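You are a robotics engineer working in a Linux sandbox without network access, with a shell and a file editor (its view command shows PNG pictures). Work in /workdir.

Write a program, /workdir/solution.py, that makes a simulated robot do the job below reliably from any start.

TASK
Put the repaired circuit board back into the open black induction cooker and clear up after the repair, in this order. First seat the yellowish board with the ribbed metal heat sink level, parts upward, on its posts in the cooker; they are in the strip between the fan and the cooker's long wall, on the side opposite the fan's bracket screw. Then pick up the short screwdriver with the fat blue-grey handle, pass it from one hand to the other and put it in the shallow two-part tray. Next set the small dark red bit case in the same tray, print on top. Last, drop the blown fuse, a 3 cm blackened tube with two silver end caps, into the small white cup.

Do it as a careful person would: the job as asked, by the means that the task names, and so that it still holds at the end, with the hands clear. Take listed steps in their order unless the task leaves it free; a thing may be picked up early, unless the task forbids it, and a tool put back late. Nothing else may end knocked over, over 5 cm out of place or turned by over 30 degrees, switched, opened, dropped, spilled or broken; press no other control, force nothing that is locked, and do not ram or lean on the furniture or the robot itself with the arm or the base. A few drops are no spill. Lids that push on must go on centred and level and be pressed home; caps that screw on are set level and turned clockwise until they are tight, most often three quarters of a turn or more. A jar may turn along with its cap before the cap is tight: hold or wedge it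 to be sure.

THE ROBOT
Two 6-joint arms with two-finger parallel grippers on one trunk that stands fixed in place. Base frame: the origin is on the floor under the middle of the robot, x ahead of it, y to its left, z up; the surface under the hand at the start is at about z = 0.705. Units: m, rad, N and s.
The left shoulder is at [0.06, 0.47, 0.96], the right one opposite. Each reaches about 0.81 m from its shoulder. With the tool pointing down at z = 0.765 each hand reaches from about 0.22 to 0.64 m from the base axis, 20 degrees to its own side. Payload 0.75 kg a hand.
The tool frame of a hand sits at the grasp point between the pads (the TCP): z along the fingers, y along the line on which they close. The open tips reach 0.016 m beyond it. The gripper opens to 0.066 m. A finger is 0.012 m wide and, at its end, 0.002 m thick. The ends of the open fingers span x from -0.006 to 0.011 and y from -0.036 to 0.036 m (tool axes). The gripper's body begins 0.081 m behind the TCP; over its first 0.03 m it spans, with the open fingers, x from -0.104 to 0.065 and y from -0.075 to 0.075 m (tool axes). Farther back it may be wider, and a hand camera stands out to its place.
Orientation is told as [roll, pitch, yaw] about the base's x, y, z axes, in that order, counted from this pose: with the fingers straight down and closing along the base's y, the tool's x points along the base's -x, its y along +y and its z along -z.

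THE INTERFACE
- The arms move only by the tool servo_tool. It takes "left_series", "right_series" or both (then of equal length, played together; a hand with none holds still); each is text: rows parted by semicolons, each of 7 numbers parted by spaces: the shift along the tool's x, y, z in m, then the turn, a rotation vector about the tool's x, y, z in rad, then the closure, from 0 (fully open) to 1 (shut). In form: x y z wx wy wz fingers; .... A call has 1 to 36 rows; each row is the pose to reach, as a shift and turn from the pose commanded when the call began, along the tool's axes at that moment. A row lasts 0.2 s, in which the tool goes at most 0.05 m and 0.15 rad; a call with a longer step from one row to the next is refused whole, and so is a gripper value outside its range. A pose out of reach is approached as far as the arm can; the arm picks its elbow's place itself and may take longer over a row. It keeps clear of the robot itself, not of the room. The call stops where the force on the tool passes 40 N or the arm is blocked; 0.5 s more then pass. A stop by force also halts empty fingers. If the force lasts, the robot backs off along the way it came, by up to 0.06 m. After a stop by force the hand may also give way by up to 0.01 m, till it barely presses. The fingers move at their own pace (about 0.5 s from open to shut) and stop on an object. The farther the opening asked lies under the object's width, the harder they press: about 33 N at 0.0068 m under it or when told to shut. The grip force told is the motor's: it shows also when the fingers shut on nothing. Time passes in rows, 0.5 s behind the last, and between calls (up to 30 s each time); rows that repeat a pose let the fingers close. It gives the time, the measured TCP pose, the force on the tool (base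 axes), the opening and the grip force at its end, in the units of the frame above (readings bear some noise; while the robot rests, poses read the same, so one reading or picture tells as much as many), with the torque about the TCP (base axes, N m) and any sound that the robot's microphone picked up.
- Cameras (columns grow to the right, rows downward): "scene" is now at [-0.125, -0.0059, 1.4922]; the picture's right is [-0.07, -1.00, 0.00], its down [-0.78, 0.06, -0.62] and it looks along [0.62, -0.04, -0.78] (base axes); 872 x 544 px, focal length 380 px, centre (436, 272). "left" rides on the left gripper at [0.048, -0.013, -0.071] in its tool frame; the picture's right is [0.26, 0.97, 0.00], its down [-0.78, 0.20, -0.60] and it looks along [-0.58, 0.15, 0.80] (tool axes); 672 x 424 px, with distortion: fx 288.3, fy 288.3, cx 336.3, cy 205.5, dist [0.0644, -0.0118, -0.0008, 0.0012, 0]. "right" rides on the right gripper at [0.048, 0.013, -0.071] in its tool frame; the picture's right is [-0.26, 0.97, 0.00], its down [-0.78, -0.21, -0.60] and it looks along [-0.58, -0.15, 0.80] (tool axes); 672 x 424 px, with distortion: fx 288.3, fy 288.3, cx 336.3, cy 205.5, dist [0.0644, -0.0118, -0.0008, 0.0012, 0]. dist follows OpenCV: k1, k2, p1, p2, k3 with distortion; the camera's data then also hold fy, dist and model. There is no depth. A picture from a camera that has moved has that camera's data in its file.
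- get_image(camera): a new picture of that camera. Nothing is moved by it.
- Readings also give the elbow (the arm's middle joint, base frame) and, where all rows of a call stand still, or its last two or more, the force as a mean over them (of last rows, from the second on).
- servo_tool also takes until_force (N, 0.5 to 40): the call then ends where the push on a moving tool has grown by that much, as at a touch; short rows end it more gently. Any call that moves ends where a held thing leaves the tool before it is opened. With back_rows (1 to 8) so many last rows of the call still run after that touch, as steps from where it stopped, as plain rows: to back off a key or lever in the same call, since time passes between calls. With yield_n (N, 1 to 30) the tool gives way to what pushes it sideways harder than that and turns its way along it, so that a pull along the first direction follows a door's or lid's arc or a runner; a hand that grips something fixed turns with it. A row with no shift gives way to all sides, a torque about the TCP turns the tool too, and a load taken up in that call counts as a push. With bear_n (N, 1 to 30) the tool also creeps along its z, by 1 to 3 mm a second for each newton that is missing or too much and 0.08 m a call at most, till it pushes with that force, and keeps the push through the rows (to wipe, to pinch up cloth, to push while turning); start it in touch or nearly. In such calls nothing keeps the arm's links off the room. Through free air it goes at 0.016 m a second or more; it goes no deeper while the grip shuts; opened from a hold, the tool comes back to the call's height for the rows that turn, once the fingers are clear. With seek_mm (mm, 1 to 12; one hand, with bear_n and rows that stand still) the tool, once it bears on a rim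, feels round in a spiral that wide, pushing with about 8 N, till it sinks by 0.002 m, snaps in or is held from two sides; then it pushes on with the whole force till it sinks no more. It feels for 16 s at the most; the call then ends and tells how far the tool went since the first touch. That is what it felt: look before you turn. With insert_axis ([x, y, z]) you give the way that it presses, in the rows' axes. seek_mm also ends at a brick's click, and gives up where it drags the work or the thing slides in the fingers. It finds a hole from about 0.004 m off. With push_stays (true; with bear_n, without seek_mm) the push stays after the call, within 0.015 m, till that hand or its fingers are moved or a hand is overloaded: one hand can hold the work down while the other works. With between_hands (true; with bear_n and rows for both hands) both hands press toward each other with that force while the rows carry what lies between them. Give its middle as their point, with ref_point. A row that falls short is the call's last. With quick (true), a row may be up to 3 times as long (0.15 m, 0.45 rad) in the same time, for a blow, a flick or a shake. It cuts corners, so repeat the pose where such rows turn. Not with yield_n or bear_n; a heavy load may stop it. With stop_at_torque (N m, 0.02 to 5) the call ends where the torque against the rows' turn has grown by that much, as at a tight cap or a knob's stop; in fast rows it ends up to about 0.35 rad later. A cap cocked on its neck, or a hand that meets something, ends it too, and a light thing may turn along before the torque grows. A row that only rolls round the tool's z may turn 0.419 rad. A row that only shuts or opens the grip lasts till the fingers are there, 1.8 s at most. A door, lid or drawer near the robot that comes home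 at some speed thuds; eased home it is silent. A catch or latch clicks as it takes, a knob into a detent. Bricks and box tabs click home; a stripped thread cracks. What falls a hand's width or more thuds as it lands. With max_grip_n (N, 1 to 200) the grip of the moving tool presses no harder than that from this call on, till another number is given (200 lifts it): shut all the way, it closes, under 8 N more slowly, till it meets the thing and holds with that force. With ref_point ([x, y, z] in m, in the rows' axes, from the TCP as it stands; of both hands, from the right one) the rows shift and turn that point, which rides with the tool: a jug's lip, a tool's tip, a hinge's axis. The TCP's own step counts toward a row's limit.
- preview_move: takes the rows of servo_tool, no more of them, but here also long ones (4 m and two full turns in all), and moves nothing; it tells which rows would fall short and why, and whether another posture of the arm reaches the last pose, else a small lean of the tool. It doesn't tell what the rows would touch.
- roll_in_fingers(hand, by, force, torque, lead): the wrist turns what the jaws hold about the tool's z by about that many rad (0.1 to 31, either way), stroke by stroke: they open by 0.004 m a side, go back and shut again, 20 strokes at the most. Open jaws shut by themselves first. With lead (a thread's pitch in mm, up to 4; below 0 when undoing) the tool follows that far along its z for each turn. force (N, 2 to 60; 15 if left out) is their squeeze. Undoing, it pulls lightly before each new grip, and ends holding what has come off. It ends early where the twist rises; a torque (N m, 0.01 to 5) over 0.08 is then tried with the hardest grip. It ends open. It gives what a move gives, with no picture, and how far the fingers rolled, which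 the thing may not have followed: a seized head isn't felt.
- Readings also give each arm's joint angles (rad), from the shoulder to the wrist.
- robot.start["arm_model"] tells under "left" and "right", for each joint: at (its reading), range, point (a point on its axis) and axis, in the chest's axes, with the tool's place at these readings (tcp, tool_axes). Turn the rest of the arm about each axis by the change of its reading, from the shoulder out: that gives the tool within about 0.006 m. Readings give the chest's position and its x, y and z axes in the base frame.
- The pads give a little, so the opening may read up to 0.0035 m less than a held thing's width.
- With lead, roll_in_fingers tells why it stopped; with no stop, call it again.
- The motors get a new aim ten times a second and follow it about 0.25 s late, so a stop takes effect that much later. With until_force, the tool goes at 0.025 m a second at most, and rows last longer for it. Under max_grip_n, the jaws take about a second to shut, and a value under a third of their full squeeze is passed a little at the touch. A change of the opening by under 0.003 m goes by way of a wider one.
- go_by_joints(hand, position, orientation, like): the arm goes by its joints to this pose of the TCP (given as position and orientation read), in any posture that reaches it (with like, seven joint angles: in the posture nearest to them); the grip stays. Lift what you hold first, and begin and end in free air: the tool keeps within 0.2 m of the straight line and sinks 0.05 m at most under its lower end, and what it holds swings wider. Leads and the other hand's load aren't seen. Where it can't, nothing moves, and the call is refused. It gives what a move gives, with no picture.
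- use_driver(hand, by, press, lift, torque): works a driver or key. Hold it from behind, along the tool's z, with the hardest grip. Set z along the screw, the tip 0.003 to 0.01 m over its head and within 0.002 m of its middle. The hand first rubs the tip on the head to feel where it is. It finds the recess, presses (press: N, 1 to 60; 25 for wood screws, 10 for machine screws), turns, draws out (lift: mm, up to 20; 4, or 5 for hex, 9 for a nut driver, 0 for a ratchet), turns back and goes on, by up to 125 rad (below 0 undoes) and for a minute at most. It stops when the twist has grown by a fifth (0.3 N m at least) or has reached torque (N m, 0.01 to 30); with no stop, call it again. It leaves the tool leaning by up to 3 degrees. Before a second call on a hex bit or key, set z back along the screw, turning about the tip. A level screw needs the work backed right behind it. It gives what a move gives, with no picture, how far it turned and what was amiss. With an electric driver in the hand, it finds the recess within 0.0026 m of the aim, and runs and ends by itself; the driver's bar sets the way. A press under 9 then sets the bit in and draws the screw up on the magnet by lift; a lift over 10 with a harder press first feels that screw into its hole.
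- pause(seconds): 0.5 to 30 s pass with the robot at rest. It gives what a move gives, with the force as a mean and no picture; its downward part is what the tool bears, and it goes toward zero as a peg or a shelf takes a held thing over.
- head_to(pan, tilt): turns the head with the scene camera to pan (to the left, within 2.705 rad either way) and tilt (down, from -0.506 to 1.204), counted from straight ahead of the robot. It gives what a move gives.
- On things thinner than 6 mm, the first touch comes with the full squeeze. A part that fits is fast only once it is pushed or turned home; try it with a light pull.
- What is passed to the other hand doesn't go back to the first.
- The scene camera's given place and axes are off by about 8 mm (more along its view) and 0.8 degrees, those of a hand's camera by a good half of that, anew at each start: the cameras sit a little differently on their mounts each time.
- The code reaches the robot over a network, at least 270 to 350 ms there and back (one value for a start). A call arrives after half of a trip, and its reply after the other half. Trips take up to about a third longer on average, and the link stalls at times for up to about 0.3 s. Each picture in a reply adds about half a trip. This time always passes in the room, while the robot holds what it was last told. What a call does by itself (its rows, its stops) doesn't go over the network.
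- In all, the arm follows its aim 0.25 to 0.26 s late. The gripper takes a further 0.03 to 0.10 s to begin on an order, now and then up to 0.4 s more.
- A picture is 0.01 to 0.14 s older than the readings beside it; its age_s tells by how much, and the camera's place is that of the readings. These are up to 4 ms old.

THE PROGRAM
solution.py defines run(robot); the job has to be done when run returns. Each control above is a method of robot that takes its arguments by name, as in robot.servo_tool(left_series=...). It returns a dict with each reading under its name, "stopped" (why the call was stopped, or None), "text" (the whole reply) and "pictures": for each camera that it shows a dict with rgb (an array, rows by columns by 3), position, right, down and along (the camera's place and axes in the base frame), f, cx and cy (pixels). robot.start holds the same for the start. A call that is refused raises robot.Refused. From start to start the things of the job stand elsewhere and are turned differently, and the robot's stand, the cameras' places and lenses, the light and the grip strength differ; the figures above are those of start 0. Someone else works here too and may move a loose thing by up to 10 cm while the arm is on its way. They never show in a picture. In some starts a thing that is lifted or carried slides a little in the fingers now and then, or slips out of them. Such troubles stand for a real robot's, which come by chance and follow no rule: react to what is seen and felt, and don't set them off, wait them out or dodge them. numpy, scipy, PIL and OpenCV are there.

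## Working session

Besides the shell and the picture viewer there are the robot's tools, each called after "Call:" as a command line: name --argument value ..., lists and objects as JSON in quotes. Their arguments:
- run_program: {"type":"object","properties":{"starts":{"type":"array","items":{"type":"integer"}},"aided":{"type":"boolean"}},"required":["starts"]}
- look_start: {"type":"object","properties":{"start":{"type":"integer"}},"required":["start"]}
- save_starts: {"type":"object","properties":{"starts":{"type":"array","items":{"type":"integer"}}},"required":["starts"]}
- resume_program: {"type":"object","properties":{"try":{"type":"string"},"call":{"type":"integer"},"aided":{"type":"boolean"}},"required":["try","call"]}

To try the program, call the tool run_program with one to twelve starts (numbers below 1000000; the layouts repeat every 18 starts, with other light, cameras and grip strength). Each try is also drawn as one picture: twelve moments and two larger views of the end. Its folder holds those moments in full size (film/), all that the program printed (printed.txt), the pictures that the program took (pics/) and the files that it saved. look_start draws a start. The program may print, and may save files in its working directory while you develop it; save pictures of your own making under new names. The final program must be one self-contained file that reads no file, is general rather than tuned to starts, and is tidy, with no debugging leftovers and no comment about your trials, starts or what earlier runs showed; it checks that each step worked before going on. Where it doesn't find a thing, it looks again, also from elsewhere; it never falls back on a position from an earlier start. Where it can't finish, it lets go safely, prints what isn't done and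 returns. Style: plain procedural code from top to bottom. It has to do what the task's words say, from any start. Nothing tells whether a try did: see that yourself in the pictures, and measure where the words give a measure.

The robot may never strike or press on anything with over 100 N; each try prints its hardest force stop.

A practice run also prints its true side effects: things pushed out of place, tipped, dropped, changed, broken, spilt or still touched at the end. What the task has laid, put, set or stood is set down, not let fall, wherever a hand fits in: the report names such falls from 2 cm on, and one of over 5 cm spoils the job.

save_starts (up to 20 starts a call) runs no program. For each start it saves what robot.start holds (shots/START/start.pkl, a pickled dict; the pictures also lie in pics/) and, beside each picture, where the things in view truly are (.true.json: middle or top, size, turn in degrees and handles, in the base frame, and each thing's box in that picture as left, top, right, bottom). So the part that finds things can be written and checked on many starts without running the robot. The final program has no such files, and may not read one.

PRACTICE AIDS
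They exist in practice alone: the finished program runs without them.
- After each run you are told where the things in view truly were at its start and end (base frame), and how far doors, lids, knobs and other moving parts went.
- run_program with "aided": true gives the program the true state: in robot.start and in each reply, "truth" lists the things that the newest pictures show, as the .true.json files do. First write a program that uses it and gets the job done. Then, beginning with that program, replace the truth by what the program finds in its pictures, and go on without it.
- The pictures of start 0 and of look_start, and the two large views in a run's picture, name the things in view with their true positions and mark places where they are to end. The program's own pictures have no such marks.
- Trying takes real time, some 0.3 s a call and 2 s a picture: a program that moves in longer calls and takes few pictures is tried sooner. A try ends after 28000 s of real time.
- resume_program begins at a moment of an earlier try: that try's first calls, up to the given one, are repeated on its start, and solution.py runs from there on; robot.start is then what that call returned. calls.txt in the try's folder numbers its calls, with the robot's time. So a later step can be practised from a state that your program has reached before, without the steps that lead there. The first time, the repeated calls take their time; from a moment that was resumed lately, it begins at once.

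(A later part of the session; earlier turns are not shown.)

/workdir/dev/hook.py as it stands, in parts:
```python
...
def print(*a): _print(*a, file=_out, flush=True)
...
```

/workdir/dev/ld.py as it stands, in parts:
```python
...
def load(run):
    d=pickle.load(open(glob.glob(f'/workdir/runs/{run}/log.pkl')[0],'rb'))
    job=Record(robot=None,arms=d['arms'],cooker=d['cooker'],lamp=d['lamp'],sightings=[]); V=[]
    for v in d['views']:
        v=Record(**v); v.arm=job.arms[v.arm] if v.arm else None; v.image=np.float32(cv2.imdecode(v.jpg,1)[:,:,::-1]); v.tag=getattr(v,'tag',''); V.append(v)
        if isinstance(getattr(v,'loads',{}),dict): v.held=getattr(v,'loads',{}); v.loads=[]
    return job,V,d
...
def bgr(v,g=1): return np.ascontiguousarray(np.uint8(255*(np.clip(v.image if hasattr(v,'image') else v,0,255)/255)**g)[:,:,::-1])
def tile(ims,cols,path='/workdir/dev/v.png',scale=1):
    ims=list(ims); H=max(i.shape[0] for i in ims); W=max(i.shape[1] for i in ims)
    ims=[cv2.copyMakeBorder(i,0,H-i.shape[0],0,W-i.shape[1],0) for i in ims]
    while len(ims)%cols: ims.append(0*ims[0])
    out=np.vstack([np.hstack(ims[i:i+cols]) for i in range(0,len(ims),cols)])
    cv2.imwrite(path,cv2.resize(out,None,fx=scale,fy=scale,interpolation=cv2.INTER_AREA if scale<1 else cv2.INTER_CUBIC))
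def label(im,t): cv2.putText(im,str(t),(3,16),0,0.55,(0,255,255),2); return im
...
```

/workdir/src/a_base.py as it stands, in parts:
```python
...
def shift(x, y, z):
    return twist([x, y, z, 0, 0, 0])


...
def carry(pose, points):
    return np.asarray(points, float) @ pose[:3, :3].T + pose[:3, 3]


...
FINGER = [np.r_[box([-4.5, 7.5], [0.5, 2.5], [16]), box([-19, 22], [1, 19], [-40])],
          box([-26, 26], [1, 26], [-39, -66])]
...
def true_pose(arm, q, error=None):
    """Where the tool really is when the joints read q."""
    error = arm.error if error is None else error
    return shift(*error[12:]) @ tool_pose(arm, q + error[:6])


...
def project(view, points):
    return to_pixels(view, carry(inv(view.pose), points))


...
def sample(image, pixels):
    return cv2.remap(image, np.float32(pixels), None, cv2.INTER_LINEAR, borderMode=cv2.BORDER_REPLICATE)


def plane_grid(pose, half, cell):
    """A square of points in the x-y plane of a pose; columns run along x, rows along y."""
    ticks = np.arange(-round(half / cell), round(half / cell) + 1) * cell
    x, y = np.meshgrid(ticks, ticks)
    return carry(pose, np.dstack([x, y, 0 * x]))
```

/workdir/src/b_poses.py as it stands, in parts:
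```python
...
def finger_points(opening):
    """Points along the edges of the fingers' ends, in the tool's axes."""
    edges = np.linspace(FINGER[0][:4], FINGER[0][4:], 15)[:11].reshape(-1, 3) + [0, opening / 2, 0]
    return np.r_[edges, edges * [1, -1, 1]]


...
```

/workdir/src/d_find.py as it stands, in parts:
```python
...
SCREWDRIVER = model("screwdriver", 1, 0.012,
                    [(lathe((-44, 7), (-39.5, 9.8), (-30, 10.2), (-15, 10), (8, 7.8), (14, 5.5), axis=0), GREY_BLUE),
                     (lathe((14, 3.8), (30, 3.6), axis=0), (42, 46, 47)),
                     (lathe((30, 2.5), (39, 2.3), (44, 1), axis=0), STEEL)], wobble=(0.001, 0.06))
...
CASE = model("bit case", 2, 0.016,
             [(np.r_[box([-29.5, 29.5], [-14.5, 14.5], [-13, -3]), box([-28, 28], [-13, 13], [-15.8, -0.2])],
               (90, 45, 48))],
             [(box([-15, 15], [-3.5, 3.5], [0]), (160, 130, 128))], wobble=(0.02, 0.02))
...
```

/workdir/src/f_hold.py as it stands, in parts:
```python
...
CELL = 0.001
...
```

Call:
run_program --starts '[130,134,144,150]' --aided true

```text
start 130: the program ran to its end; ended at 520 s after 193 calls; force stops 0; side effects: none; picture: runs/013_start130/film.png
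truly, at the start (base frame, m): cooker circuit board middle [0.496, -0.029, 0.756], turned -116.0 degrees; stubby screwdriver middle [0.421, 0.218, 0.717], turned -90.0 degrees; sorting tray middle [0.606, -0.195, 0.716], turned -3.0 degrees; dark red bit case middle [0.452, -0.253, 0.713], turned 25.0 degrees; blackened fuse middle [0.43, 0.139, 0.716], turned -90.0 degrees; parts washing cup middle [0.64, 0.19, 0.73], turned -90.0 degrees; red-tipped tester probe middle [0.388, -0.123, 0.716], turned 3.0 degrees; black-tipped tester probe middle [0.386, -0.11, 0.716], turned 3.0 degrees; flat steel bar middle [0.362, -0.122, 0.708], turned -178.0 degrees; fan bracket screw middle [0.367, 0.023, 0.729], turned -88.0 degrees; lamp shade middle [0.655, -0.242, 1.047], turned to -0.0 degrees (shut -25.0, open 25.0); cooker fan rotor middle [0.431, 0.016, 0.718], turned to -0.0 degrees (shut 0.0, open 360.0); red tester lead middle [0.477, -0.312, 0.73]; fan motor middle [0.339, -0.319, 0.726], turned -70.0 degrees; black tester lead middle [0.461, -0.323, 0.731]; round steel tube middle [0.493, -0.344, 0.716], turned -2.0 degrees
truly, at the end (base frame, m): cooker circuit board middle [0.543, 0.016, 0.728], turned -88.0 degrees; cooker's board posts top [0.542, 0.015, 0.715], turned -88.0 degrees; stubby screwdriver middle [0.654, -0.196, 0.717], turned 69.0 degrees; sorting tray middle [0.602, -0.194, 0.716], turned -3.0 degrees; dark red bit case middle [0.566, -0.183, 0.716], turned -54.0 degrees; blackened fuse middle [0.63, 0.183, 0.712], turned -50.0 degrees; parts washing cup middle [0.637, 0.19, 0.73], turned -88.0 degrees; cooker mains cord middle [0.342, 0.37, 0.752]; stiff wire offcut middle [0.366, 0.375, 0.755], turned -5.0 degrees; stiff wire offcut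 middle [0.357, 0.399, 0.753], turned -9.0 degrees; bridge rectifier middle [0.33, 0.389, 0.734], turned -119.0 degrees; stiff wire offcut middle [0.379, 0.379, 0.757], turned 53.0 degrees; stiff wire offcut middle [0.361, 0.393, 0.747], turned 128.0 degrees; capacitor middle [0.332, 0.412, 0.738], turned -38.0 degrees; relay middle [0.362, 0.365, 0.74], turned -103.0 degrees; fan motor middle [0.339, -0.319, 0.726], turned -70.0 degrees
truly, parts that move: lamp shade turns from -25 (shut) to 25 (open) degrees: -0 at the start, -0 to -0 on the way, -0 at the end; cooker fan rotor turns from 0 (shut) to 360 (open) degrees: -0 at the start, -0 to -0 on the way, 0 at the end; digital multimeter dial turns from 0 (shut) to 135 (open) degrees: -0 at the start, -0 to -0 on the way, -0 at the end; torch switch slides from 0 (shut) to 5 (open) mm: 0 at the start, 0 to 0 on the way, 0 at the end; lamp switch slides from 0 (shut) to 8 (open) mm: 8 at the start, 8 to 8 on the way, 8 at the end; small fan rotor turns from 0 (shut) to 360 (open) degrees: 0 at the start, 0 to 0 on the way, 0 at the end

start 134: the program ran to its end; ended at 520 s after 197 calls; force stops 0; side effects: none; picture: runs/013_start134/film.png
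truly, at the start (base frame, m): cooker circuit board middle [0.546, 0.021, 0.756], turned -116.0 degrees; cooker's board posts top [0.591, 0.065, 0.715], turned -88.0 degrees; stubby screwdriver middle [0.472, 0.268, 0.717], turned -90.0 degrees; sorting tray middle [0.573, -0.144, 0.716], turned 88.0 degrees; dark red bit case middle [0.428, -0.133, 0.713], turned 18.0 degrees; blackened fuse middle [0.48, 0.189, 0.716], turned -90.0 degrees; parts washing cup middle [0.69, 0.24, 0.73], turned -90.0 degrees; fan bracket screw middle [0.417, 0.073, 0.729], turned -88.0 degrees; induction cooker base middle [0.498, 0.133, 0.725], turned -88.0 degrees; red meter probe middle [0.419, 0.355, 0.71], turned 176.0 degrees; cooker mains cord middle [0.392, 0.42, 0.752]; stiff wire offcut middle [0.416, 0.425, 0.755], turned -5.0 degrees; black meter probe middle [0.424, 0.363, 0.71], turned 174.0 degrees; cooker fan rotor middle [0.481, 0.066, 0.718], turned to -0.0 degrees (shut 0.0, open 360.0); relay middle [0.412, 0.415, 0.74], turned -103.0 degrees; stiff wire offcut middle [0.429, 0.429, 0.757], turned 53.0 degrees
truly, at the end (base frame, m): cooker circuit board middle [0.591, 0.066, 0.728], turned -88.0 degrees; cooker's board posts top [0.591, 0.065, 0.715], turned -88.0 degrees; stubby screwdriver middle [0.574, -0.107, 0.717], turned -22.0 degrees; sorting tray middle [0.571, -0.146, 0.716], turned 89.0 degrees; dark red bit case middle [0.565, -0.184, 0.716], turned -11.0 degrees; blackened fuse middle [0.682, 0.237, 0.712], turned -44.0 degrees; parts washing cup middle [0.683, 0.237, 0.73], turned -103.0 degrees; cooker mains cord middle [0.392, 0.42, 0.752]; stiff wire offcut middle [0.416, 0.425, 0.755], turned -5.0 degrees; bridge rectifier middle [0.381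, 0.439, 0.734], turned -119.0 degrees; stiff wire offcut middle [0.407, 0.448, 0.753], turned -9.0 degrees; relay middle [0.412, 0.415, 0.74], turned -103.0 degrees; fan motor middle [0.389, -0.27, 0.726], turned -70.0 degrees; stiff wire offcut middle [0.411, 0.443, 0.747], turned 128.0 degrees; stiff wire offcut middle [0.429, 0.429, 0.757], turned 53.0 degrees; turntable motor middle [0.426, 0.465, 0.757], turned -81.0 degrees
truly, parts that move: cooker fan rotor turns from 0 (shut) to 360 (open) degrees: -0 at the start, -0 to -0 on the way, 0 at the end; torch switch slides from 0 (shut) to 5 (open) mm: 0 at the start, 0 to 0 on the way, 0 at the end; digital multimeter dial turns from 0 (shut) to 135 (open) degrees: -0 at the start, -0 to -0 on the way, -0 at the end; clamp meter jaw lever turns from 0 (shut) to 24 (open) degrees: -0 at the start, -0 to -0 on the way, -0 at the end; lamp shade turns from -25 (shut) to 25 (open) degrees: -0 at the start, -0 to -0 on the way, -0 at the end; small fan rotor turns from 0 (shut) to 360 (open) degrees: 0 at the start, 0 to 0 on the way, 0 at the end

start 144: the program ran to its end; ended at 519 s after 191 calls; force stops 0; side effects: none; picture: runs/013_start144/film.png
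truly, at the start (base frame, m): cooker circuit board middle [0.446, -0.029, 0.756], turned -116.0 degrees; stubby screwdriver middle [0.372, 0.218, 0.717], turned -90.0 degrees; sorting tray middle [0.45, -0.23, 0.716], turned -90.0 degrees; dark red bit case middle [0.349, -0.221, 0.713], turned -18.0 degrees; blackened fuse middle [0.38, 0.139, 0.716], turned -90.0 degrees; parts washing cup middle [0.59, 0.19, 0.73], turned -90.0 degrees; red-tipped tester probe middle [0.338, -0.123, 0.716], turned 3.0 degrees; black-tipped tester probe middle [0.336, -0.11, 0.716], turned 3.0 degrees; flat steel bar middle [0.312, -0.122, 0.708], turned -178.0 degrees; fan bracket screw middle [0.317, 0.023, 0.729], turned -88.0 degrees; lamp shade middle [0.605, -0.242, 1.047], turned to -0.0 degrees (shut -25.0, open 25.0); induction cooker base middle [0.398, 0.084, 0.725], turned -88.0 degrees; cooker fan rotor middle [0.381, 0.016, 0.718], turned to -0.0 degrees (shut 0.0, open 360.0); fan motor middle [0.289, -0.32, 0.726], turned -70.0 degrees; red tester lead middle [0.426, -0.312, 0.732]; black tester lead middle [0.411, -0.323, 0.732]
truly, at the end (base frame, m): cooker circuit board middle [0.491, 0.017, 0.728], turned -90.0 degrees; cooker's board posts top [0.491, 0.015, 0.715], turned -88.0 degrees; stubby screwdriver middle [0.454, -0.189, 0.717], turned 30.0 degrees; sorting tray middle [0.45, -0.226, 0.716], turned -90.0 degrees; dark red bit case middle [0.462, -0.257, 0.718], turned -158.0 degrees; blackened fuse middle [0.588, 0.19, 0.712], turned -54.0 degrees; parts washing cup middle [0.587, 0.19, 0.73], turned -92.0 degrees; cooker mains cord middle [0.292, 0.37, 0.752]; stiff wire offcut middle [0.316, 0.375, 0.755], turned -5.0 degrees; stiff wire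 offcut middle [0.329, 0.379, 0.757], turned 53.0 degrees; stiff wire offcut middle [0.307, 0.398, 0.753], turned -9.0 degrees; stiff wire offcut middle [0.311, 0.393, 0.747], turned 128.0 degrees; turntable motor middle [0.326, 0.415, 0.757], turned -81.0 degrees; relay middle [0.312, 0.365, 0.74], turned -103.0 degrees; bridge rectifier middle [0.281, 0.389, 0.734], turned -119.0 degrees; fan motor middle [0.289, -0.32, 0.726], turned -70.0 degrees
truly, parts that move: lamp shade turns from -25 (shut) to 25 (open) degrees: -0 at the start, -0 to -0 on the way, -0 at the end; cooker fan rotor turns from 0 (shut) to 360 (open) degrees: -0 at the start, -0 to -0 on the way, -0 at the end; digital multimeter dial turns from 0 (shut) to 135 (open) degrees: -0 at the start, -0 to -0 on the way, -0 at the end; torch switch slides from 0 (shut) to 5 (open) mm: 0 at the start, 0 to 0 on the way, 0 at the end; small fan rotor turns from 0 (shut) to 360 (open) degrees: 0 at the start, 0 to 0 on the way, 0 at the end; needle multimeter dial turns from 0 (shut) to 80 (open) degrees: 0 at the start, 0 to 0 on the way, 0 at the end

start 150: the program ran to its end; ended at 494 s after 181 calls; force stops 0; side effects: none; picture: runs/013_start150/film.png
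truly, at the start (base frame, m): cooker circuit board middle [0.546, -0.079, 0.756], turned -116.0 degrees; cooker's board posts top [0.591, -0.035, 0.715], turned -88.0 degrees; stubby screwdriver middle [0.472, 0.168, 0.717], turned -90.0 degrees; sorting tray middle [0.55, -0.28, 0.716], turned -90.0 degrees; dark red bit case middle [0.432, -0.235, 0.713], turned 64.0 degrees; blackened fuse middle [0.48, 0.089, 0.716], turned -90.0 degrees; parts washing cup middle [0.69, 0.14, 0.73], turned -90.0 degrees; black-tipped tester probe middle [0.436, -0.16, 0.716], turned 3.0 degrees; red-tipped tester probe middle [0.438, -0.173, 0.716], turned 3.0 degrees; fan bracket screw middle [0.417, -0.027, 0.729], turned -88.0 degrees; flat steel bar middle [0.412, -0.172, 0.708], turned -178.0 degrees; cooker mains cord middle [0.392, 0.32, 0.752]; stiff wire offcut middle [0.416, 0.325, 0.755], turned -5.0 degrees; relay middle [0.412, 0.315, 0.74], turned -103.0 degrees; red meter probe middle [0.419, 0.255, 0.71], turned 176.0 degrees; stiff wire offcut middle [0.429, 0.329, 0.757], turned 53.0 degrees
truly, at the end (base frame, m): cooker circuit board middle [0.591, -0.034, 0.728], turned -88.0 degrees; cooker's board posts top [0.591, -0.035, 0.715], turned -88.0 degrees; stubby screwdriver middle [0.55, -0.309, 0.718], turned 32.0 degrees; sorting tray middle [0.55, -0.28, 0.716], turned -90.0 degrees; dark red bit case middle [0.545, -0.24, 0.716], turned 0.0 degrees; blackened fuse middle [0.683, 0.136, 0.712], turned -51.0 degrees; parts washing cup middle [0.686, 0.14, 0.73], turned -91.0 degrees; cooker mains cord middle [0.392, 0.32, 0.752]; bridge rectifier middle [0.381, 0.339, 0.734], turned -119.0 degrees; stiff wire offcut middle [0.407, 0.348, 0.753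], turned -9.0 degrees; stiff wire offcut middle [0.416, 0.325, 0.755], turned -5.0 degrees; stiff wire offcut middle [0.411, 0.343, 0.747], turned 128.0 degrees; turntable motor middle [0.426, 0.365, 0.757], turned -81.0 degrees; ceramic terminal middle [0.4, 0.373, 0.737], turned 143.0 degrees; stiff wire offcut middle [0.429, 0.329, 0.757], turned 53.0 degrees; relay middle [0.412, 0.315, 0.74], turned -103.0 degrees
truly, parts that move: cooker fan rotor turns from 0 (shut) to 360 (open) degrees: -0 at the start, -0 to -0 on the way, 0 at the end; digital multimeter dial turns from 0 (shut) to 135 (open) degrees: -0 at the start, -0 to -0 on the way, -0 at the end; torch switch slides from 0 (shut) to 5 (open) mm: 0 at the start, 0 to 0 on the way, 0 at the end; lamp switch slides from 0 (shut) to 8 (open) mm: 8 at the start, 8 to 8 on the way, 8 at the end; needle multimeter dial turns from 0 (shut) to 80 (open) degrees: 0 at the start, 0 to 0 on the way, 0 at the end; small fan rotor turns from 0 (shut) to 360 (open) degrees: 0 at the start, 0 to 0 on the way, 0 at the end
```

```bash
cd /workdir; for s in 130 134 144 150; do echo "##### $s"; cat runs/013_start$s/printed.txt | head -5; grep -v "^ fit [a-z ]* \[[0-9]*\] " runs/013_start$s/dev.txt | cut -c1-150; done
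```

```text
##### 130
== get_bearings v0 t0 real 0s cpu 1
 cooker (-6.5 61.5 0.0|0.0 0.0 -0.2) lamp [-25.  54.   2.]
== seat_board v15 t81 real 163s cpu 33
 fit board [15, 16] 0.73 [-0.5 -50.0 1.8 -0 t0]
 confirm board v17 0.61 [-0.6 -49.9 1.8 -0 t0] -> [-0.9 -48.9 1.8 -0 t0] 
 hold r board v18 open 26.6 lean 0.66
  held r board v18 true-mine (tool) -2.1 50.2 3.4 yaw -89/-88 tilt 1/0
 feel v18 0.58 (-0.5 1.2 -0.8|-1.4 -0.3 -1.2)
  held r board v19 true-mine (tool) -1.7 50.4 3.3 yaw -88/-88 tilt 1/0
 feel v19 0.61 (0.1 -0.5 -0.1|0.1 -0.1 0.0)
  held r board v20 true-mine (tool) -2.7 50.0 3.4 yaw -88/-88 tilt 1/0
 feel v20 0.61 (0.2 0.9 0.9|2.8 -0.0 0.1)
  held r board v21 true-mine (tool) -1.6 50.2 3.5 yaw -88/-88 tilt 2/0
 feel v21 0.57 (-0.4 -0.8 -1.2|-3.1 0.1 0.1)
 fit board [22, 23] 0.77 [-0.7 -50.3 1.2 0 t0]
 fit board [22, 23] 0.25 [31.0 -124.8 51.2 -86 t0]
== stow_screwdriver v24 t194 real 402s cpu 68
 fit tray [24, 25] 0.81 [-1.5 -50.0 -0.6 0 t0]
 place screwdriver 51 2 -2 yaw 70 roll -0.60 pitch 0.00 lean 0.00
 fit screwdriver [26, 27] 0.49 [2.1 -49.9 -1.5 -2 t3]
 fit screwdriver [26, 27] 0.21 [-41.6 -14.1 28.4 121 t3]
 confirm screwdriver v28 0.46 [2.1 -49.9 -1.5 -2 t3] -> [1.4 -50.4 -1.5 -1 t3] 
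 hold l screwdriver v29 open 17.2 lean 0.02
 hold r screwdriver v29 open 19.4 lean 1.15
 place screwdriver 51 2 -2 yaw 70 roll -0.60 pitch 0.00 lean 0.00
  held r screwdriver v29 true-mine (tool) -45.6 13.6 -7.4 yaw 67/67 tilt 166/34
 confirm tray v29 0.38 [-1.5 -50.0 -0.6 0 t0] -> [-2.5 -50.0 -0.6 0 t0] 
  MOVED sorting tray v29-30 [-0.004  0.001  0.   ] yaw 0 tilt 0
 fit screwdriver [30, 31] 0.47 [-2.2 -50.6 -0.3 1 t177]
== stow_case v32 t345 real 689s cpu 124
 fit bit case [32, 33] 0.71 [-2.1 -49.5 0.5 -0 t0]
 fit tray [34, 35] 0.60 [-1.5 -50.0 -0.8 -0 t0]
 place bit case -37 10 -3 yaw -40 roll 0.00 pitch 0.00 lean 0.24
 confirm bit case v36 0.70 [-2.1 -49.5 0.5 -0 t0] -> [-2.5 -49.6 0.5 0 t0] 
 hold r bit case v37 open 28.9 lean 0.26
 place bit case -37 8 1 yaw -50 roll 0.00 pitch 0.15 lean 0.24
  held r bit case v37 true-mine (tool) 36.7 32.2 -15.0 yaw -54/-53 tilt 8/9
 confirm tray v37 0.44 [-1.5 -50.0 -0.8 -0 t0] -> [-1.2 -50.2 -0.8 -0 t0] 
 fit bit case [38, 39] 0.64 [-2.1 -50.0 0.6 0 t0]
== bin_fuse v40 t436 real 899s cpu 154
 fit cup [40, 41] 0.55 [0.2 -50.4 0.2 -0 t0]
 fit fuse [42, 43] 0.60 [0.5 -49.7 -0.7 -2 t17]
 confirm fuse v44 0.56 [0.5 -49.7 -0.7 -2 t17] -> [0.8 -50.2 -0.8 -2 t17] 
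 hold l fuse v45 open 5.3 lean 0.04
  held l fuse v45 true-mine (tool) 39.5 31.6 -1.9 yaw -48/131 tilt 26/22
  MOVED relay v44-45 [ 0.419 -0.219  0.051] yaw 16 tilt 0
  MOVED bridge rectifier v14-45 [ 0.454 -0.235  0.067] yaw 71 tilt 0
 confirm cup v45 0.47 [0.2 -50.4 0.2 -0 t0] -> [1.0 -50.2 0.2 0 t0] 
  MOVED relay v45-47 [-0.117  0.266  0.003] yaw 68 tilt 0
 fit cup [46, 47] 0.60 [0.2 -50.0 0.3 0 t0]
 contents v46 True
== clear_hands v48 t514 real 1046s cpu 173
  MOVED bridge rectifier v45-48 [-0.454  0.235 -0.067] yaw -71 tilt 0
  MOVED relay v47-48 [-0.302 -0.047 -0.054] yaw -84 tilt 0
marks 73400337442243734334473433442201 t520 real 1055s cpu 173
##### 134
== get_bearings v0 t0 real 0s cpu 1
 cooker (-3.0 -6.3 0.0|0.0 0.0 0.4) lamp [-18.  -0.   1.]
== seat_board v15 t78 real 162s cpu 30
 fit board [15, 16] 0.77 [-0.7 0.1 1.7 -1 t0]
 confirm board v17 0.60 [-0.7 0.1 1.7 -1 t0] -> [-1.2 -0.0 1.6 -1 t0] 
 hold l board v18 open 26.4 lean 0.76
  held l board v18 true-mine (tool) -0.8 -0.1 3.1 yaw -88/-88 tilt 1/0
 feel v18 0.60 (-0.1 1.7 -0.6|-0.5 0.4 0.4)
  held l board v19 true-mine (tool) -0.1 0.3 1.4 yaw -88/-88 tilt 0/0
 feel v19 0.65 (0.0 0.8 -0.6|0.1 -0.0 -0.0)
  held l board v20 true-mine (tool) 0.4 0.1 0.3 yaw -88/-87 tilt 0/0
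 feel v20 0.67 (-0.1 0.1 0.3|0.2 -0.1 -0.1)
  held l board v21 true-mine (tool) -0.0 0.1 0.6 yaw -88/-87 tilt 0/0
 feel v21 0.64 (0.2 -0.1 0.1|-0.2 0.0 0.1)
 fit board [22, 23] 0.77 [-0.7 -0.3 0.8 -0 t0]
 fit board [22, 23] 0.31 [-39.4 14.4 -1.8 -96 t0]
== stow_screwdriver v24 t197 real 418s cpu 64
 fit tray [24, 25] 0.79 [-1.4 0.7 -0.9 0 t0]
 place screwdriver -37 2 -6 yaw 70 roll 0.15 pitch 0.00 lean 0.15
 fit screwdriver [26, 27] 0.57 [0.8 -0.1 -1.1 -1 t3]
 fit screwdriver [26, 27] 0.23 [116.7 40.5 23.2 -113 t3]
 fit screwdriver [26, 27] 0.29 [2.4 31.1 -0.1 175 t3]
 confirm screwdriver v28 0.49 [0.8 -0.1 -1.1 -1 t3] -> [0.3 -0.1 -1.1 -1 t3] 
 hold l screwdriver v29 open 17.4 lean 0.01
 hold r screwdriver v29 open 19.6 lean 1.16
 place screwdriver -37 2 -6 yaw 70 roll 0.15 pitch 0.00 lean 0.15
  held r screwdriver v29 true-mine (tool) 1.0 -0.2 -0.3 yaw -23/-22 tilt 123/9
 confirm tray v29 0.56 [-1.4 0.7 -0.9 0 t0] -> [-1.0 0.8 -0.9 0 t0] 
 fit screwdriver [30, 31] 0.47 [-1.4 0.4 0.5 -1 t135]
 fit screwdriver [30, 31] 0.31 [-26.6 13.8 1.0 173 t135]
== stow_case v32 t355 real 719s cpu 123
 fit bit case [32, 33] 0.80 [-1.6 1.1 1.2 -0 t0]
 fit tray [34, 35] 0.72 [-1.1 0.4 -0.5 0 t0]
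 place bit case 37 -8 -3 yaw 80 roll 0.00 pitch 0.00 lean 0.24
 confirm bit case v36 0.75 [-1.6 1.1 1.2 -0 t0] -> [-2.1 1.0 1.2 -0 t0] 
 hold r bit case v37 open 29.2 lean 0.25
 place bit case 37 -8 -3 yaw 80 roll 0.00 pitch 0.00 lean 0.24
  held r bit case v37 true-mine (tool) -2.6 -1.0 1.4 yaw -12/-11 tilt 1/0
 confirm tray v37 0.48 [-1.1 0.4 -0.5 0 t0] -> [-0.9 -0.0 -0.5 0 t0] 
 fit bit case [38, 39] 0.71 [-1.8 1.4 0.6 -1 t0]
== bin_fuse v40 t434 real 875s cpu 151
  MOVED long bolt v40-41 [-0.015  0.028 -0.017] yaw 331 tilt 82
 fit cup [40, 41] 0.59 [0.1 -1.2 -0.8 0 t0]
 fit fuse [42, 43] 0.73 [0.2 -0.3 -2.3 -1 t17]
 confirm fuse v44 0.62 [0.2 -0.3 -2.3 -1 t17] -> [0.2 -0.3 -2.3 -1 t17] 
 hold l fuse v45 open 5.0 lean 0.04
  held l fuse v45 true-mine (tool) -0.9 0.6 -2.8 yaw -34/146 tilt 12/14
  MOVED long bolt v41-45 [ 0.015 -0.028  0.017] yaw -331 tilt 3
 confirm cup v45 0.51 [0.1 -1.2 -0.8 0 t0] -> [0.0 -1.0 -0.8 0 t0] 
  MOVED parts washing cup v45-46 [-0.007 -0.003  0.   ] yaw -13 tilt 0
  MOVED long bolt v46-47 [-0.015  0.028 -0.017] yaw 331 tilt 82
 fit cup [46, 47] 0.58 [-0.1 -1.1 -0.9 -0 t0]
 contents v46 True
== clear_hands v48 t513 real 1028s cpu 171
marks 63400427342242734202373422232112 t519 real 1038s cpu 171
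##### 144
== get_bearings v0 t0 real 0s cpu 1
 cooker (2.8 -9.5 0.0|0.0 0.0 -0.5) lamp [-26.  -6.   3.]
== seat_board v15 t85 real 167s cpu 31
 fit board [15, 16] 0.72 [-0.2 -0.2 0.4 -0 t0]
 fit board [15, 16] 0.24 [-32.4 33.1 -11.2 -59 t0]
 confirm board v17 0.63 [-0.1 -0.0 0.4 -0 t0] -> [0.0 -0.1 0.4 -0 t0] 
 hold r board v18 open 26.6 lean 0.40
  held r board v18 true-mine (tool) 0.2 0.8 0.4 yaw -88/-87 tilt 0/0
 feel v18 0.49 (-0.8 -1.5 -2.5|-8.6 -0.1 -0.3)
  held r board v19 true-mine (tool) -1.1 0.6 -2.7 yaw -88/-87 tilt 8/0
 feel v19 0.52 (-0.5 1.5 3.2|7.1 0.1 0.0)
  held r board v20 true-mine (tool) 0.2 -0.2 0.6 yaw -88/-87 tilt 1/1
 feel v20 0.58 (0.2 0.1 0.8|2.8 -0.2 -0.0)
  held r board v21 true-mine (tool) 0.5 0.4 1.3 yaw -88/-87 tilt 2/0
 feel v21 0.61 (0.1 -0.1 -1.2|-2.7 0.4 0.1)
 fit board [22, 23] 0.77 [-0.3 -0.8 0.8 0 t0]
== stow_screwdriver v24 t203 real 423s cpu 62
 fit tray [24, 25] 0.70 [-2.3 -0.3 -1.0 -0 t0]
 place screwdriver -41 2 -7 yaw 120 roll -0.15 pitch 0.00 lean 0.00
 fit screwdriver [26, 27] 0.48 [1.0 0.3 -1.1 -2 t3]
 fit screwdriver [26, 27] 0.18 [-26.5 37.3 33.0 120 t3]
 confirm screwdriver v28 0.46 [1.0 0.3 -1.1 -2 t3] -> [0.4 0.5 -1.1 -1 t3] 
 hold l screwdriver v29 open 17.1 lean 0.03
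 hold r screwdriver v29 open 19.4 lean 1.15
 place screwdriver -41 2 -7 yaw 120 roll -0.15 pitch 0.00 lean 0.00
  held r screwdriver v29 true-mine (tool) -1.1 -1.8 -2.2 yaw 29/30 tilt 140/8
 confirm tray v29 0.57 [-2.3 -0.3 -1.0 -0 t0] -> [-2.1 -0.1 -1.0 -0 t0] 
  MOVED sorting tray v29-30 [0.    0.004 0.   ] yaw 0 tilt 0
 fit screwdriver [30, 31] 0.59 [-2.2 -0.3 0.5 -1 t135]
 fit screwdriver [30, 31] 0.42 [-26.6 -16.7 0.3 -177 t135]
== stow_case v32 t346 real 704s cpu 115
 fit bit case [32, 33] 0.82 [-2.6 0.6 0.8 -0 t0]
 fit tray [34, 35] 0.72 [-2.1 -0.4 -1.0 -0 t0]
 place bit case 35 6 -3 yaw -70 roll 0.00 pitch 0.00 lean 0.24
 confirm bit case v36 0.76 [-2.6 0.6 0.8 -0 t0] -> [-1.6 0.2 0.8 -0 t0] 
 hold r bit case v37 open 29.0 lean 0.23
 place bit case 35 6 -3 yaw -70 roll 0.00 pitch 0.00 lean 0.24
  held r bit case v37 true-mine (tool) -2.5 0.1 0.6 yaw -160/-160 tilt 0/1
 confirm tray v37 0.34 [-2.1 -0.4 -1.0 -0 t0] -> [-2.1 -0.5 -1.0 -0 t0] 
 fit bit case [38, 39] 0.54 [-3.2 -0.1 0.7 -1 t4]
== bin_fuse v40 t436 real 882s cpu 142
  MOVED power transistor v40-41 [ 0.005 -0.021 -0.013] yaw -103 tilt 15
 fit cup [40, 41] 0.54 [-0.2 -0.9 -0.8 -0 t0]
 fit fuse [42, 43] 0.58 [0.3 0.1 -0.9 -3 t17]
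 confirm fuse v44 0.56 [0.3 0.1 -0.9 -3 t17] -> [0.1 0.1 -0.9 -3 t17] 
 hold l fuse v45 open 5.0 lean 0.04
  held l fuse v45 true-mine (tool) 0.0 0.4 -2.2 yaw -33/-33 tilt 12/13
 confirm cup v45 0.51 [-0.2 -0.9 -0.8 -0 t0] -> [-0.5 -0.8 -0.8 0 t0] 
  MOVED power transistor v41-46 [-0.005  0.021  0.013] yaw 103 tilt 52
  MOVED long bolt v46-47 [-0.015  0.028 -0.017] yaw 331 tilt 82
  MOVED relay v44-47 [0.303 0.047 0.054] yaw 84 tilt 0
 fit cup [46, 47] 0.55 [-0.6 -1.1 -1.0 0 t0]
 contents v46 True
== clear_hands v48 t512 real 1026s cpu 158
  MOVED relay v47-48 [-0.303 -0.047 -0.054] yaw -84 tilt 0
marks 74400337442233735003473522342203 t518 real 1036s cpu 159
##### 150
== get_bearings v0 t0 real 0s cpu 1
 cooker (38.1 4.3 0.0|0.0 0.0 0.2) lamp [ 5. 16. -2.]
== seat_board v15 t78 real 156s cpu 30
 fit board [15, 16] 0.73 [-50.2 0.0 0.2 -1 t0]
 confirm board v17 0.58 [-50.0 0.2 0.2 -0 t0] -> [-49.4 0.6 0.3 -0 t0] 
 hold r board v18 open 26.3 lean 0.60
  held r board v18 true-mine (tool) -41.2 -1.3 28.5 yaw -88/-88 tilt 1/0
 feel v18 0.52 (-1.0 -0.2 0.3|-1.5 -0.9 -0.9)
  held r board v19 true-mine (tool) -40.9 -3.1 30.1 yaw -88/-88 tilt 1/0
 feel v19 0.54 (0.1 0.4 -0.6|0.1 0.1 0.1)
  held r board v20 true-mine (tool) -41.6 -2.2 29.1 yaw -88/-88 tilt 1/0
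 feel v20 0.56 (-0.1 0.6 2.3|3.8 -0.2 -0.0)
  held r board v21 true-mine (tool) -41.3 -2.9 27.8 yaw -88/-88 tilt 3/0
 feel v21 0.60 (0.0 -0.6 -2.1|-3.5 0.3 0.2)
 fit board [22, 23] 0.75 [-50.6 -0.6 0.8 0 t0]
== stow_screwdriver v24 t186 real 381s cpu 60
 fit tray [24, 25] 0.73 [-51.8 0.4 -1.1 -0 t0]
 place screwdriver 31 2 -8 yaw 120 roll 0.00 pitch 0.00 lean 0.15
 fit screwdriver [26, 27] 0.57 [-49.1 -0.5 -1.9 -1 t3]
 fit screwdriver [26, 27] 0.34 [-52.9 19.7 15.8 176 t3]
 fit screwdriver [26, 27] 0.18 [-79.9 40.1 24.3 121 t3]
 confirm screwdriver v28 0.58 [-49.1 -0.5 -1.9 -1 t3] -> [-49.2 -0.5 -1.9 -1 t3] 
 hold l screwdriver v29 open 17.3 lean 0.00
 hold r screwdriver v29 open 19.1 lean 1.16
 place screwdriver 31 2 -8 yaw 120 roll 0.00 pitch 0.00 lean 0.15
  held r screwdriver v29 true-mine (tool) -41.7 -24.9 4.4 yaw 30/30 tilt 131/1
 confirm tray v29 0.45 [-51.8 0.4 -1.1 -0 t0] -> [-51.8 0.3 -1.1 -0 t0] 
 fit screwdriver [30, 31] 0.58 [-52.3 0.2 0.2 -0 t138]
 fit screwdriver [30, 31] 0.34 [-84.9 -19.5 8.8 180 t138]
== stow_case v32 t324 real 655s cpu 112
 fit bit case [32, 33] 0.76 [-51.8 0.7 0.9 -1 t0]
 fit tray [34, 35] 0.69 [-51.5 0.1 -1.5 -0 t0]
 place bit case -37 -8 -3 yaw 90 roll 0.00 pitch 0.00 lean 0.24
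 confirm bit case v36 0.64 [-51.8 0.7 0.9 -1 t0] -> [-52.2 0.1 0.9 -1 t0] 
 hold r bit case v37 open 28.9 lean 0.24
 place bit case -37 -8 -3 yaw 90 roll 0.00 pitch 0.00 lean 0.24
  held r bit case v37 true-mine (tool) -49.3 1.8 12.7 yaw 0/-0 tilt 1/0
 confirm tray v37 0.53 [-51.5 0.1 -1.5 -0 t0] -> [-51.4 0.2 -1.4 -0 t0] 
 fit bit case [38, 39] 0.74 [-52.2 0.3 -0.5 -0 t0]
== bin_fuse v40 t411 real 820s cpu 142
  MOVED relay v28-40 [0.303 0.047 0.054] yaw 84 tilt 0
 fit cup [40, 41] 0.57 [-50.2 -1.3 -0.1 -0 t0]
  MOVED relay v41-42 [-0.303 -0.047 -0.054] yaw -84 tilt 0
 fit fuse [42, 43] 0.70 [-49.2 -0.4 -2.1 -3 t17]
 confirm fuse v44 0.60 [-49.2 -0.4 -2.1 -3 t17] -> [-49.0 -0.7 -2.2 -2 t17] 
 hold l fuse v45 open 4.9 lean 0.04
  held l fuse v45 true-mine (tool) -19.8 32.3 31.8 yaw -51/-51 tilt 30/29
 confirm cup v45 0.52 [-50.2 -1.3 -0.1 -0 t0] -> [-50.5 -1.1 -0.1 0 t0] 
  MOVED parts washing cup v45-46 [-0.004  0.     0.   ] yaw -1 tilt 0
  MOVED long bolt v45-46 [-0.015  0.028 -0.017] yaw 331 tilt 82
  MOVED relay v44-47 [0.303 0.047 0.054] yaw 84 tilt 0
 fit cup [46, 47] 0.65 [-50.7 -1.1 0.1 -0 t0]
 contents v46 True
== clear_hands v48 t487 real 971s cpu 159
  MOVED relay v47-48 [-0.303 -0.047 -0.054] yaw -84 tilt 0
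marks 74400327541232703000472423442201 t493 real 981s cpu 160
```

View /workdir/runs/013_start144/film.png

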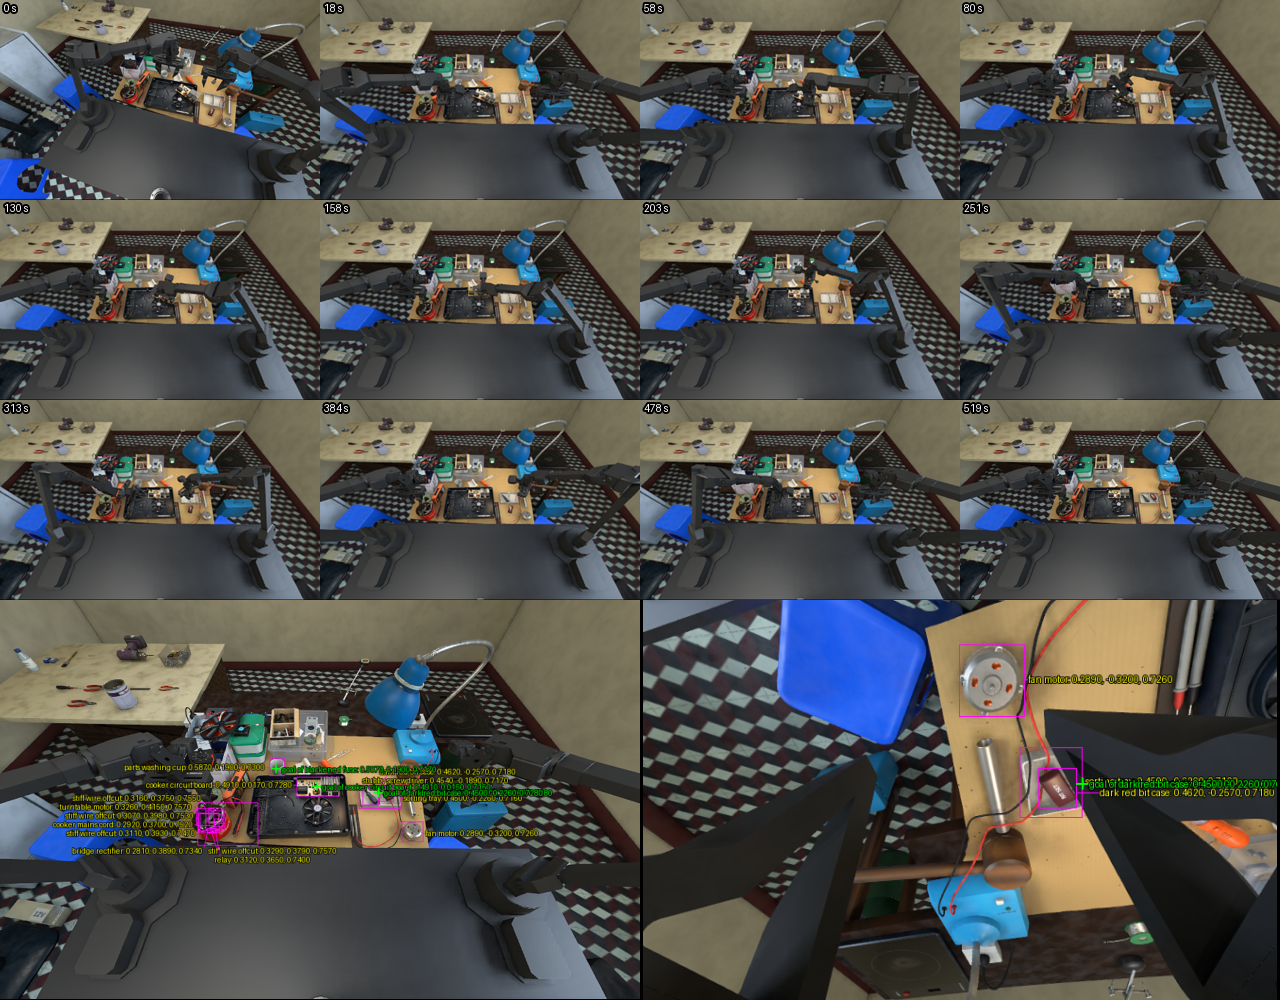

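```bash
cd /workdir; cat dev/s3.py; tail -22 runs/013_start134/calls.txt | cut -c1-170; python dev/s3.py 3 "(0,0,672,424)" 0.7 013_start134:45,46,47 013_start144:37,38,39
```

```text
exec(open('/workdir/dev/ld.py').read())
# usage: s3.py cols crop(x0,y0,x1,y1) scale run:idx,idx ...
cols=int(sys.argv[1]); x0,y0,x1,y1=eval(sys.argv[2]); sc=float(sys.argv[3]); ims=[]
for a in sys.argv[4:]:
    r,idx=a.split(':'); job,V,d=load(r)
    ims+=[label(cv2.resize(bgr(V[k],0.8)[y0:y1,x0:x1],None,fx=sc,fy=sc,interpolation=cv2.INTER_CUBIC if sc>1 else cv2.INTER_AREA),'%s %d'%(r.split('start')[1],k)) for k in eval(idx+',') if k<len(V)]
tile(ims,cols)
176 478.2 s servo_tool
177 479.7 s servo_tool
178 480.7 s servo_tool
179 482.4 s servo_tool
180 484.7 s servo_tool
181 486.9 s servo_tool
182 489.8 s servo_tool
183 490.2 s get_image
184 493.0 s servo_tool
185 494.5 s servo_tool
186 495.7 s servo_tool
187 498.6 s servo_tool
188 500.3 s servo_tool
189 501.6 s servo_tool
190 503.1 s servo_tool
191 505.1 s servo_tool
192 507.4 s servo_tool
193 507.7 s get_image
194 512.8 s servo_tool
195 513.1 s get_image
196 518.9 s servo_tool
197 519.2 s get_image
```

View /workdir/dev/v.png

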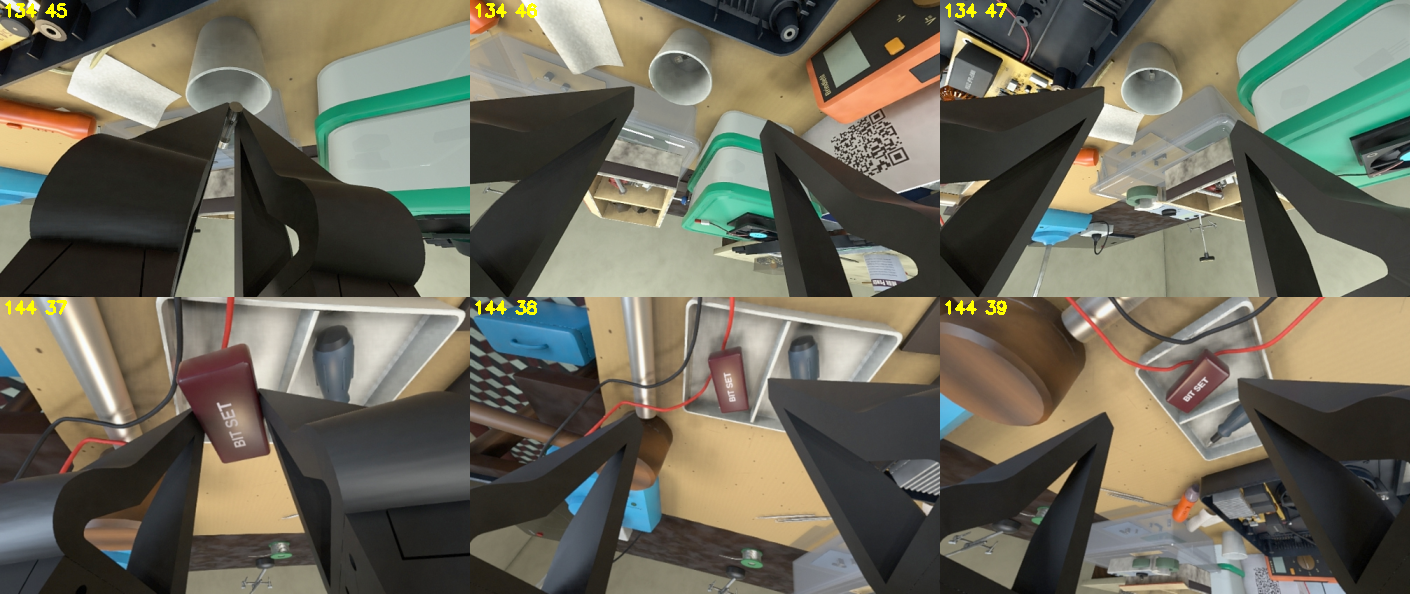

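```bash
cd /workdir; cat > dev/t4.py <<'E'
exec(open('/workdir/dev/ld.py').read())
for run in sys.argv[1:]:
    job,V,d=load(run); cup=[n for n in d['notes'] if n[0]=='fit' and n[1]=='cup' and len(n[2])==2][0][5][0][1][:3,3]
    n=[v.n for v in V if 'left' in v.held and v.held['left'][0]=='fuse'][-1]; arm=job.arms['left']
    print(run,cup)
    for t,k,A,st in d['reads']:
        if k==n+1:
            q,f,tq,o,g=A['left']; P=true_pose(arm,q); pts=carry(P,np.r_[finger_points(o),np.linspace(FINGER[0][:4],FINGER[0][4:],15)[11:].reshape(-1,3)])-cup
            r=norm(pts[:,:2],axis=1); gap=np.hypot(r-0.029,np.maximum(pts[:,2],0)).min()
            print(' t%.1f'%t,((P[:3,3]-cup)*1e3).round(),'z',P[:3,2],'y',P[:3,1],'open %.0f rimgap %.0f'%(o*1e3,gap*1e3),f)
E
python dev/t4.py 013_start134 013_start144
```

```text
013_start134 [0.69 0.24 0.75]
 t493.0 [-10.   5.  31.] z [ 0.48 -0.14 -0.87] y [0.53 0.84 0.15] open 5 rimgap 22 [-24.6, 8.1, 3.3]
 t494.5 [-8.  3. 11.] z [ 0.48 -0.15 -0.86] y [0.53 0.84 0.15] open 5 rimgap 8 [-2.6, 1.3, 5.7]
 t495.7 [-10.   3.   6.] z [ 0.48 -0.14 -0.87] y [0.53 0.84 0.15] open 5 rimgap 3 [5.7, -2.8, 4.2]
 t498.6 [-11.   4.   6.] z [ 0.48 -0.14 -0.87] y [0.52 0.84 0.15] open 13 rimgap 1 [-14.7, 6.3, 0.4]
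 t500.3 [-26.   9.  23.] z [ 0.47 -0.14 -0.87] y [0.52 0.84 0.15] open 13 rimgap 5 [25.4, -8.5, -8.0]
 t501.6 [-27.   8.  29.] z [ 0.47 -0.15 -0.87] y [0.53 0.84 0.15] open 13 rimgap 10 [25.4, -9.7, -7.7]
 t503.1 [-27.   8.  47.] z [ 0.47 -0.15 -0.87] y [0.53 0.84 0.15] open 13 rimgap 28 [-2.0, 0.8, -9.7]
 t505.1 [-26.   7.  50.] z [ 0.47 -0.15 -0.87] y [0.53 0.84 0.15] open 66 rimgap 32 [9.2, -3.5, -7.4]
 t507.4 [-64.  10. 101.] z [ 0.31  0.   -0.95] y [-0.09  1.   -0.03] open 66 rimgap 92 [3.6, -1.4, -8.3]
013_start144 [0.59 0.19 0.75]
 t494.8 [-10.   2.  30.] z [ 0.39 -0.   -0.92] y [0.52 0.83 0.22] open 5 rimgap 20 [-19.5, 11.5, 3.9]
 t496.3 [-9.  2. 10.] z [ 0.39 -0.   -0.92] y [0.52 0.83 0.22] open 5 rimgap 7 [5.8, -5.0, 5.3]
 t498.4 [-9.  4.  9.] z [ 0.39  0.   -0.92] y [0.51 0.83 0.22] open 13 rimgap 5 [-3.7, 1.9, 4.8]
 t500.1 [-21.   4.  31.] z [ 0.39  0.   -0.92] y [0.51 0.83 0.22] open 13 rimgap 13 [18.9, -11.6, -7.9]
 t501.4 [-22.   4.  49.] z [ 0.38  0.01 -0.92] y [0.51 0.83 0.22] open 13 rimgap 30 [1.4, -0.7, -8.4]
 t503.7 [-21.   4.  51.] z [ 0.39  0.   -0.92] y [0.52 0.83 0.22] open 66 rimgap 30 [10.7, -6.5, -6.2]
 t506.7 [-33.  29. 114.] z [ 0.   -0.15 -0.99] y [-0.1   0.98 -0.15] open 66 rimgap 101 [-24.1, 9.4, -1.9]
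```

```bash
cd /workdir; cat > dev/t5.py <<'E'
exec(open('/workdir/dev/ld.py').read())
ims=[]
for run in sys.argv[1:]:
    job,V,d=load(run); tray=None; seen=set()
    for n in d['notes']:
        if n[0]=='fit' and n[1]=='tray' and len(n[2])==2 and n[5][0][0]>0.4: tray=n[5][0][1]; vs=n[2]
        if n[0]=='place':
            _,name,(walls,others),p,g,k=n
            if (name,p.round(3).tobytes()) in seen: continue
            seen.add((name,p.round(3).tobytes())); thing={'screwdriver':SCREWDRIVER,'bit case':CASE}[name]
            grid=plane_grid(tray@shift(0,0,-0.003),0.11,CELL/2)
            im=np.uint8(np.mean([bgr(sample(V[i].image,project(V[i],grid))) for i in vs],0))
            m=cv2.resize(np.uint8(others<0),im.shape[1::-1],interpolation=0); cs,_=cv2.findContours(m,cv2.RETR_LIST,1); cv2.drawContours(im,cs,-1,(255,0,255),1)
            px=lambda q:np.int32(q[:,:2]/CELL*2+220)
            cv2.polylines(im,[cv2.convexHull(px(carry(p,thing.points)))],True,(0,255,0),1)
            for q in px(carry(p@g,finger_points(np.ptp(thing.points[:,1])+0.004)[[0,1,2,3,44,45,46,47]])): cv2.circle(im,tuple(map(int,q)),2,(255,0,0),-1)
            ims.append(label(im[90:350,40:400].copy(),run[9:]+' v%d'%k))
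tile(ims,4)
E
python dev/t5.py 013_start144 013_start150 013_start130
```

```text
(no output)
```

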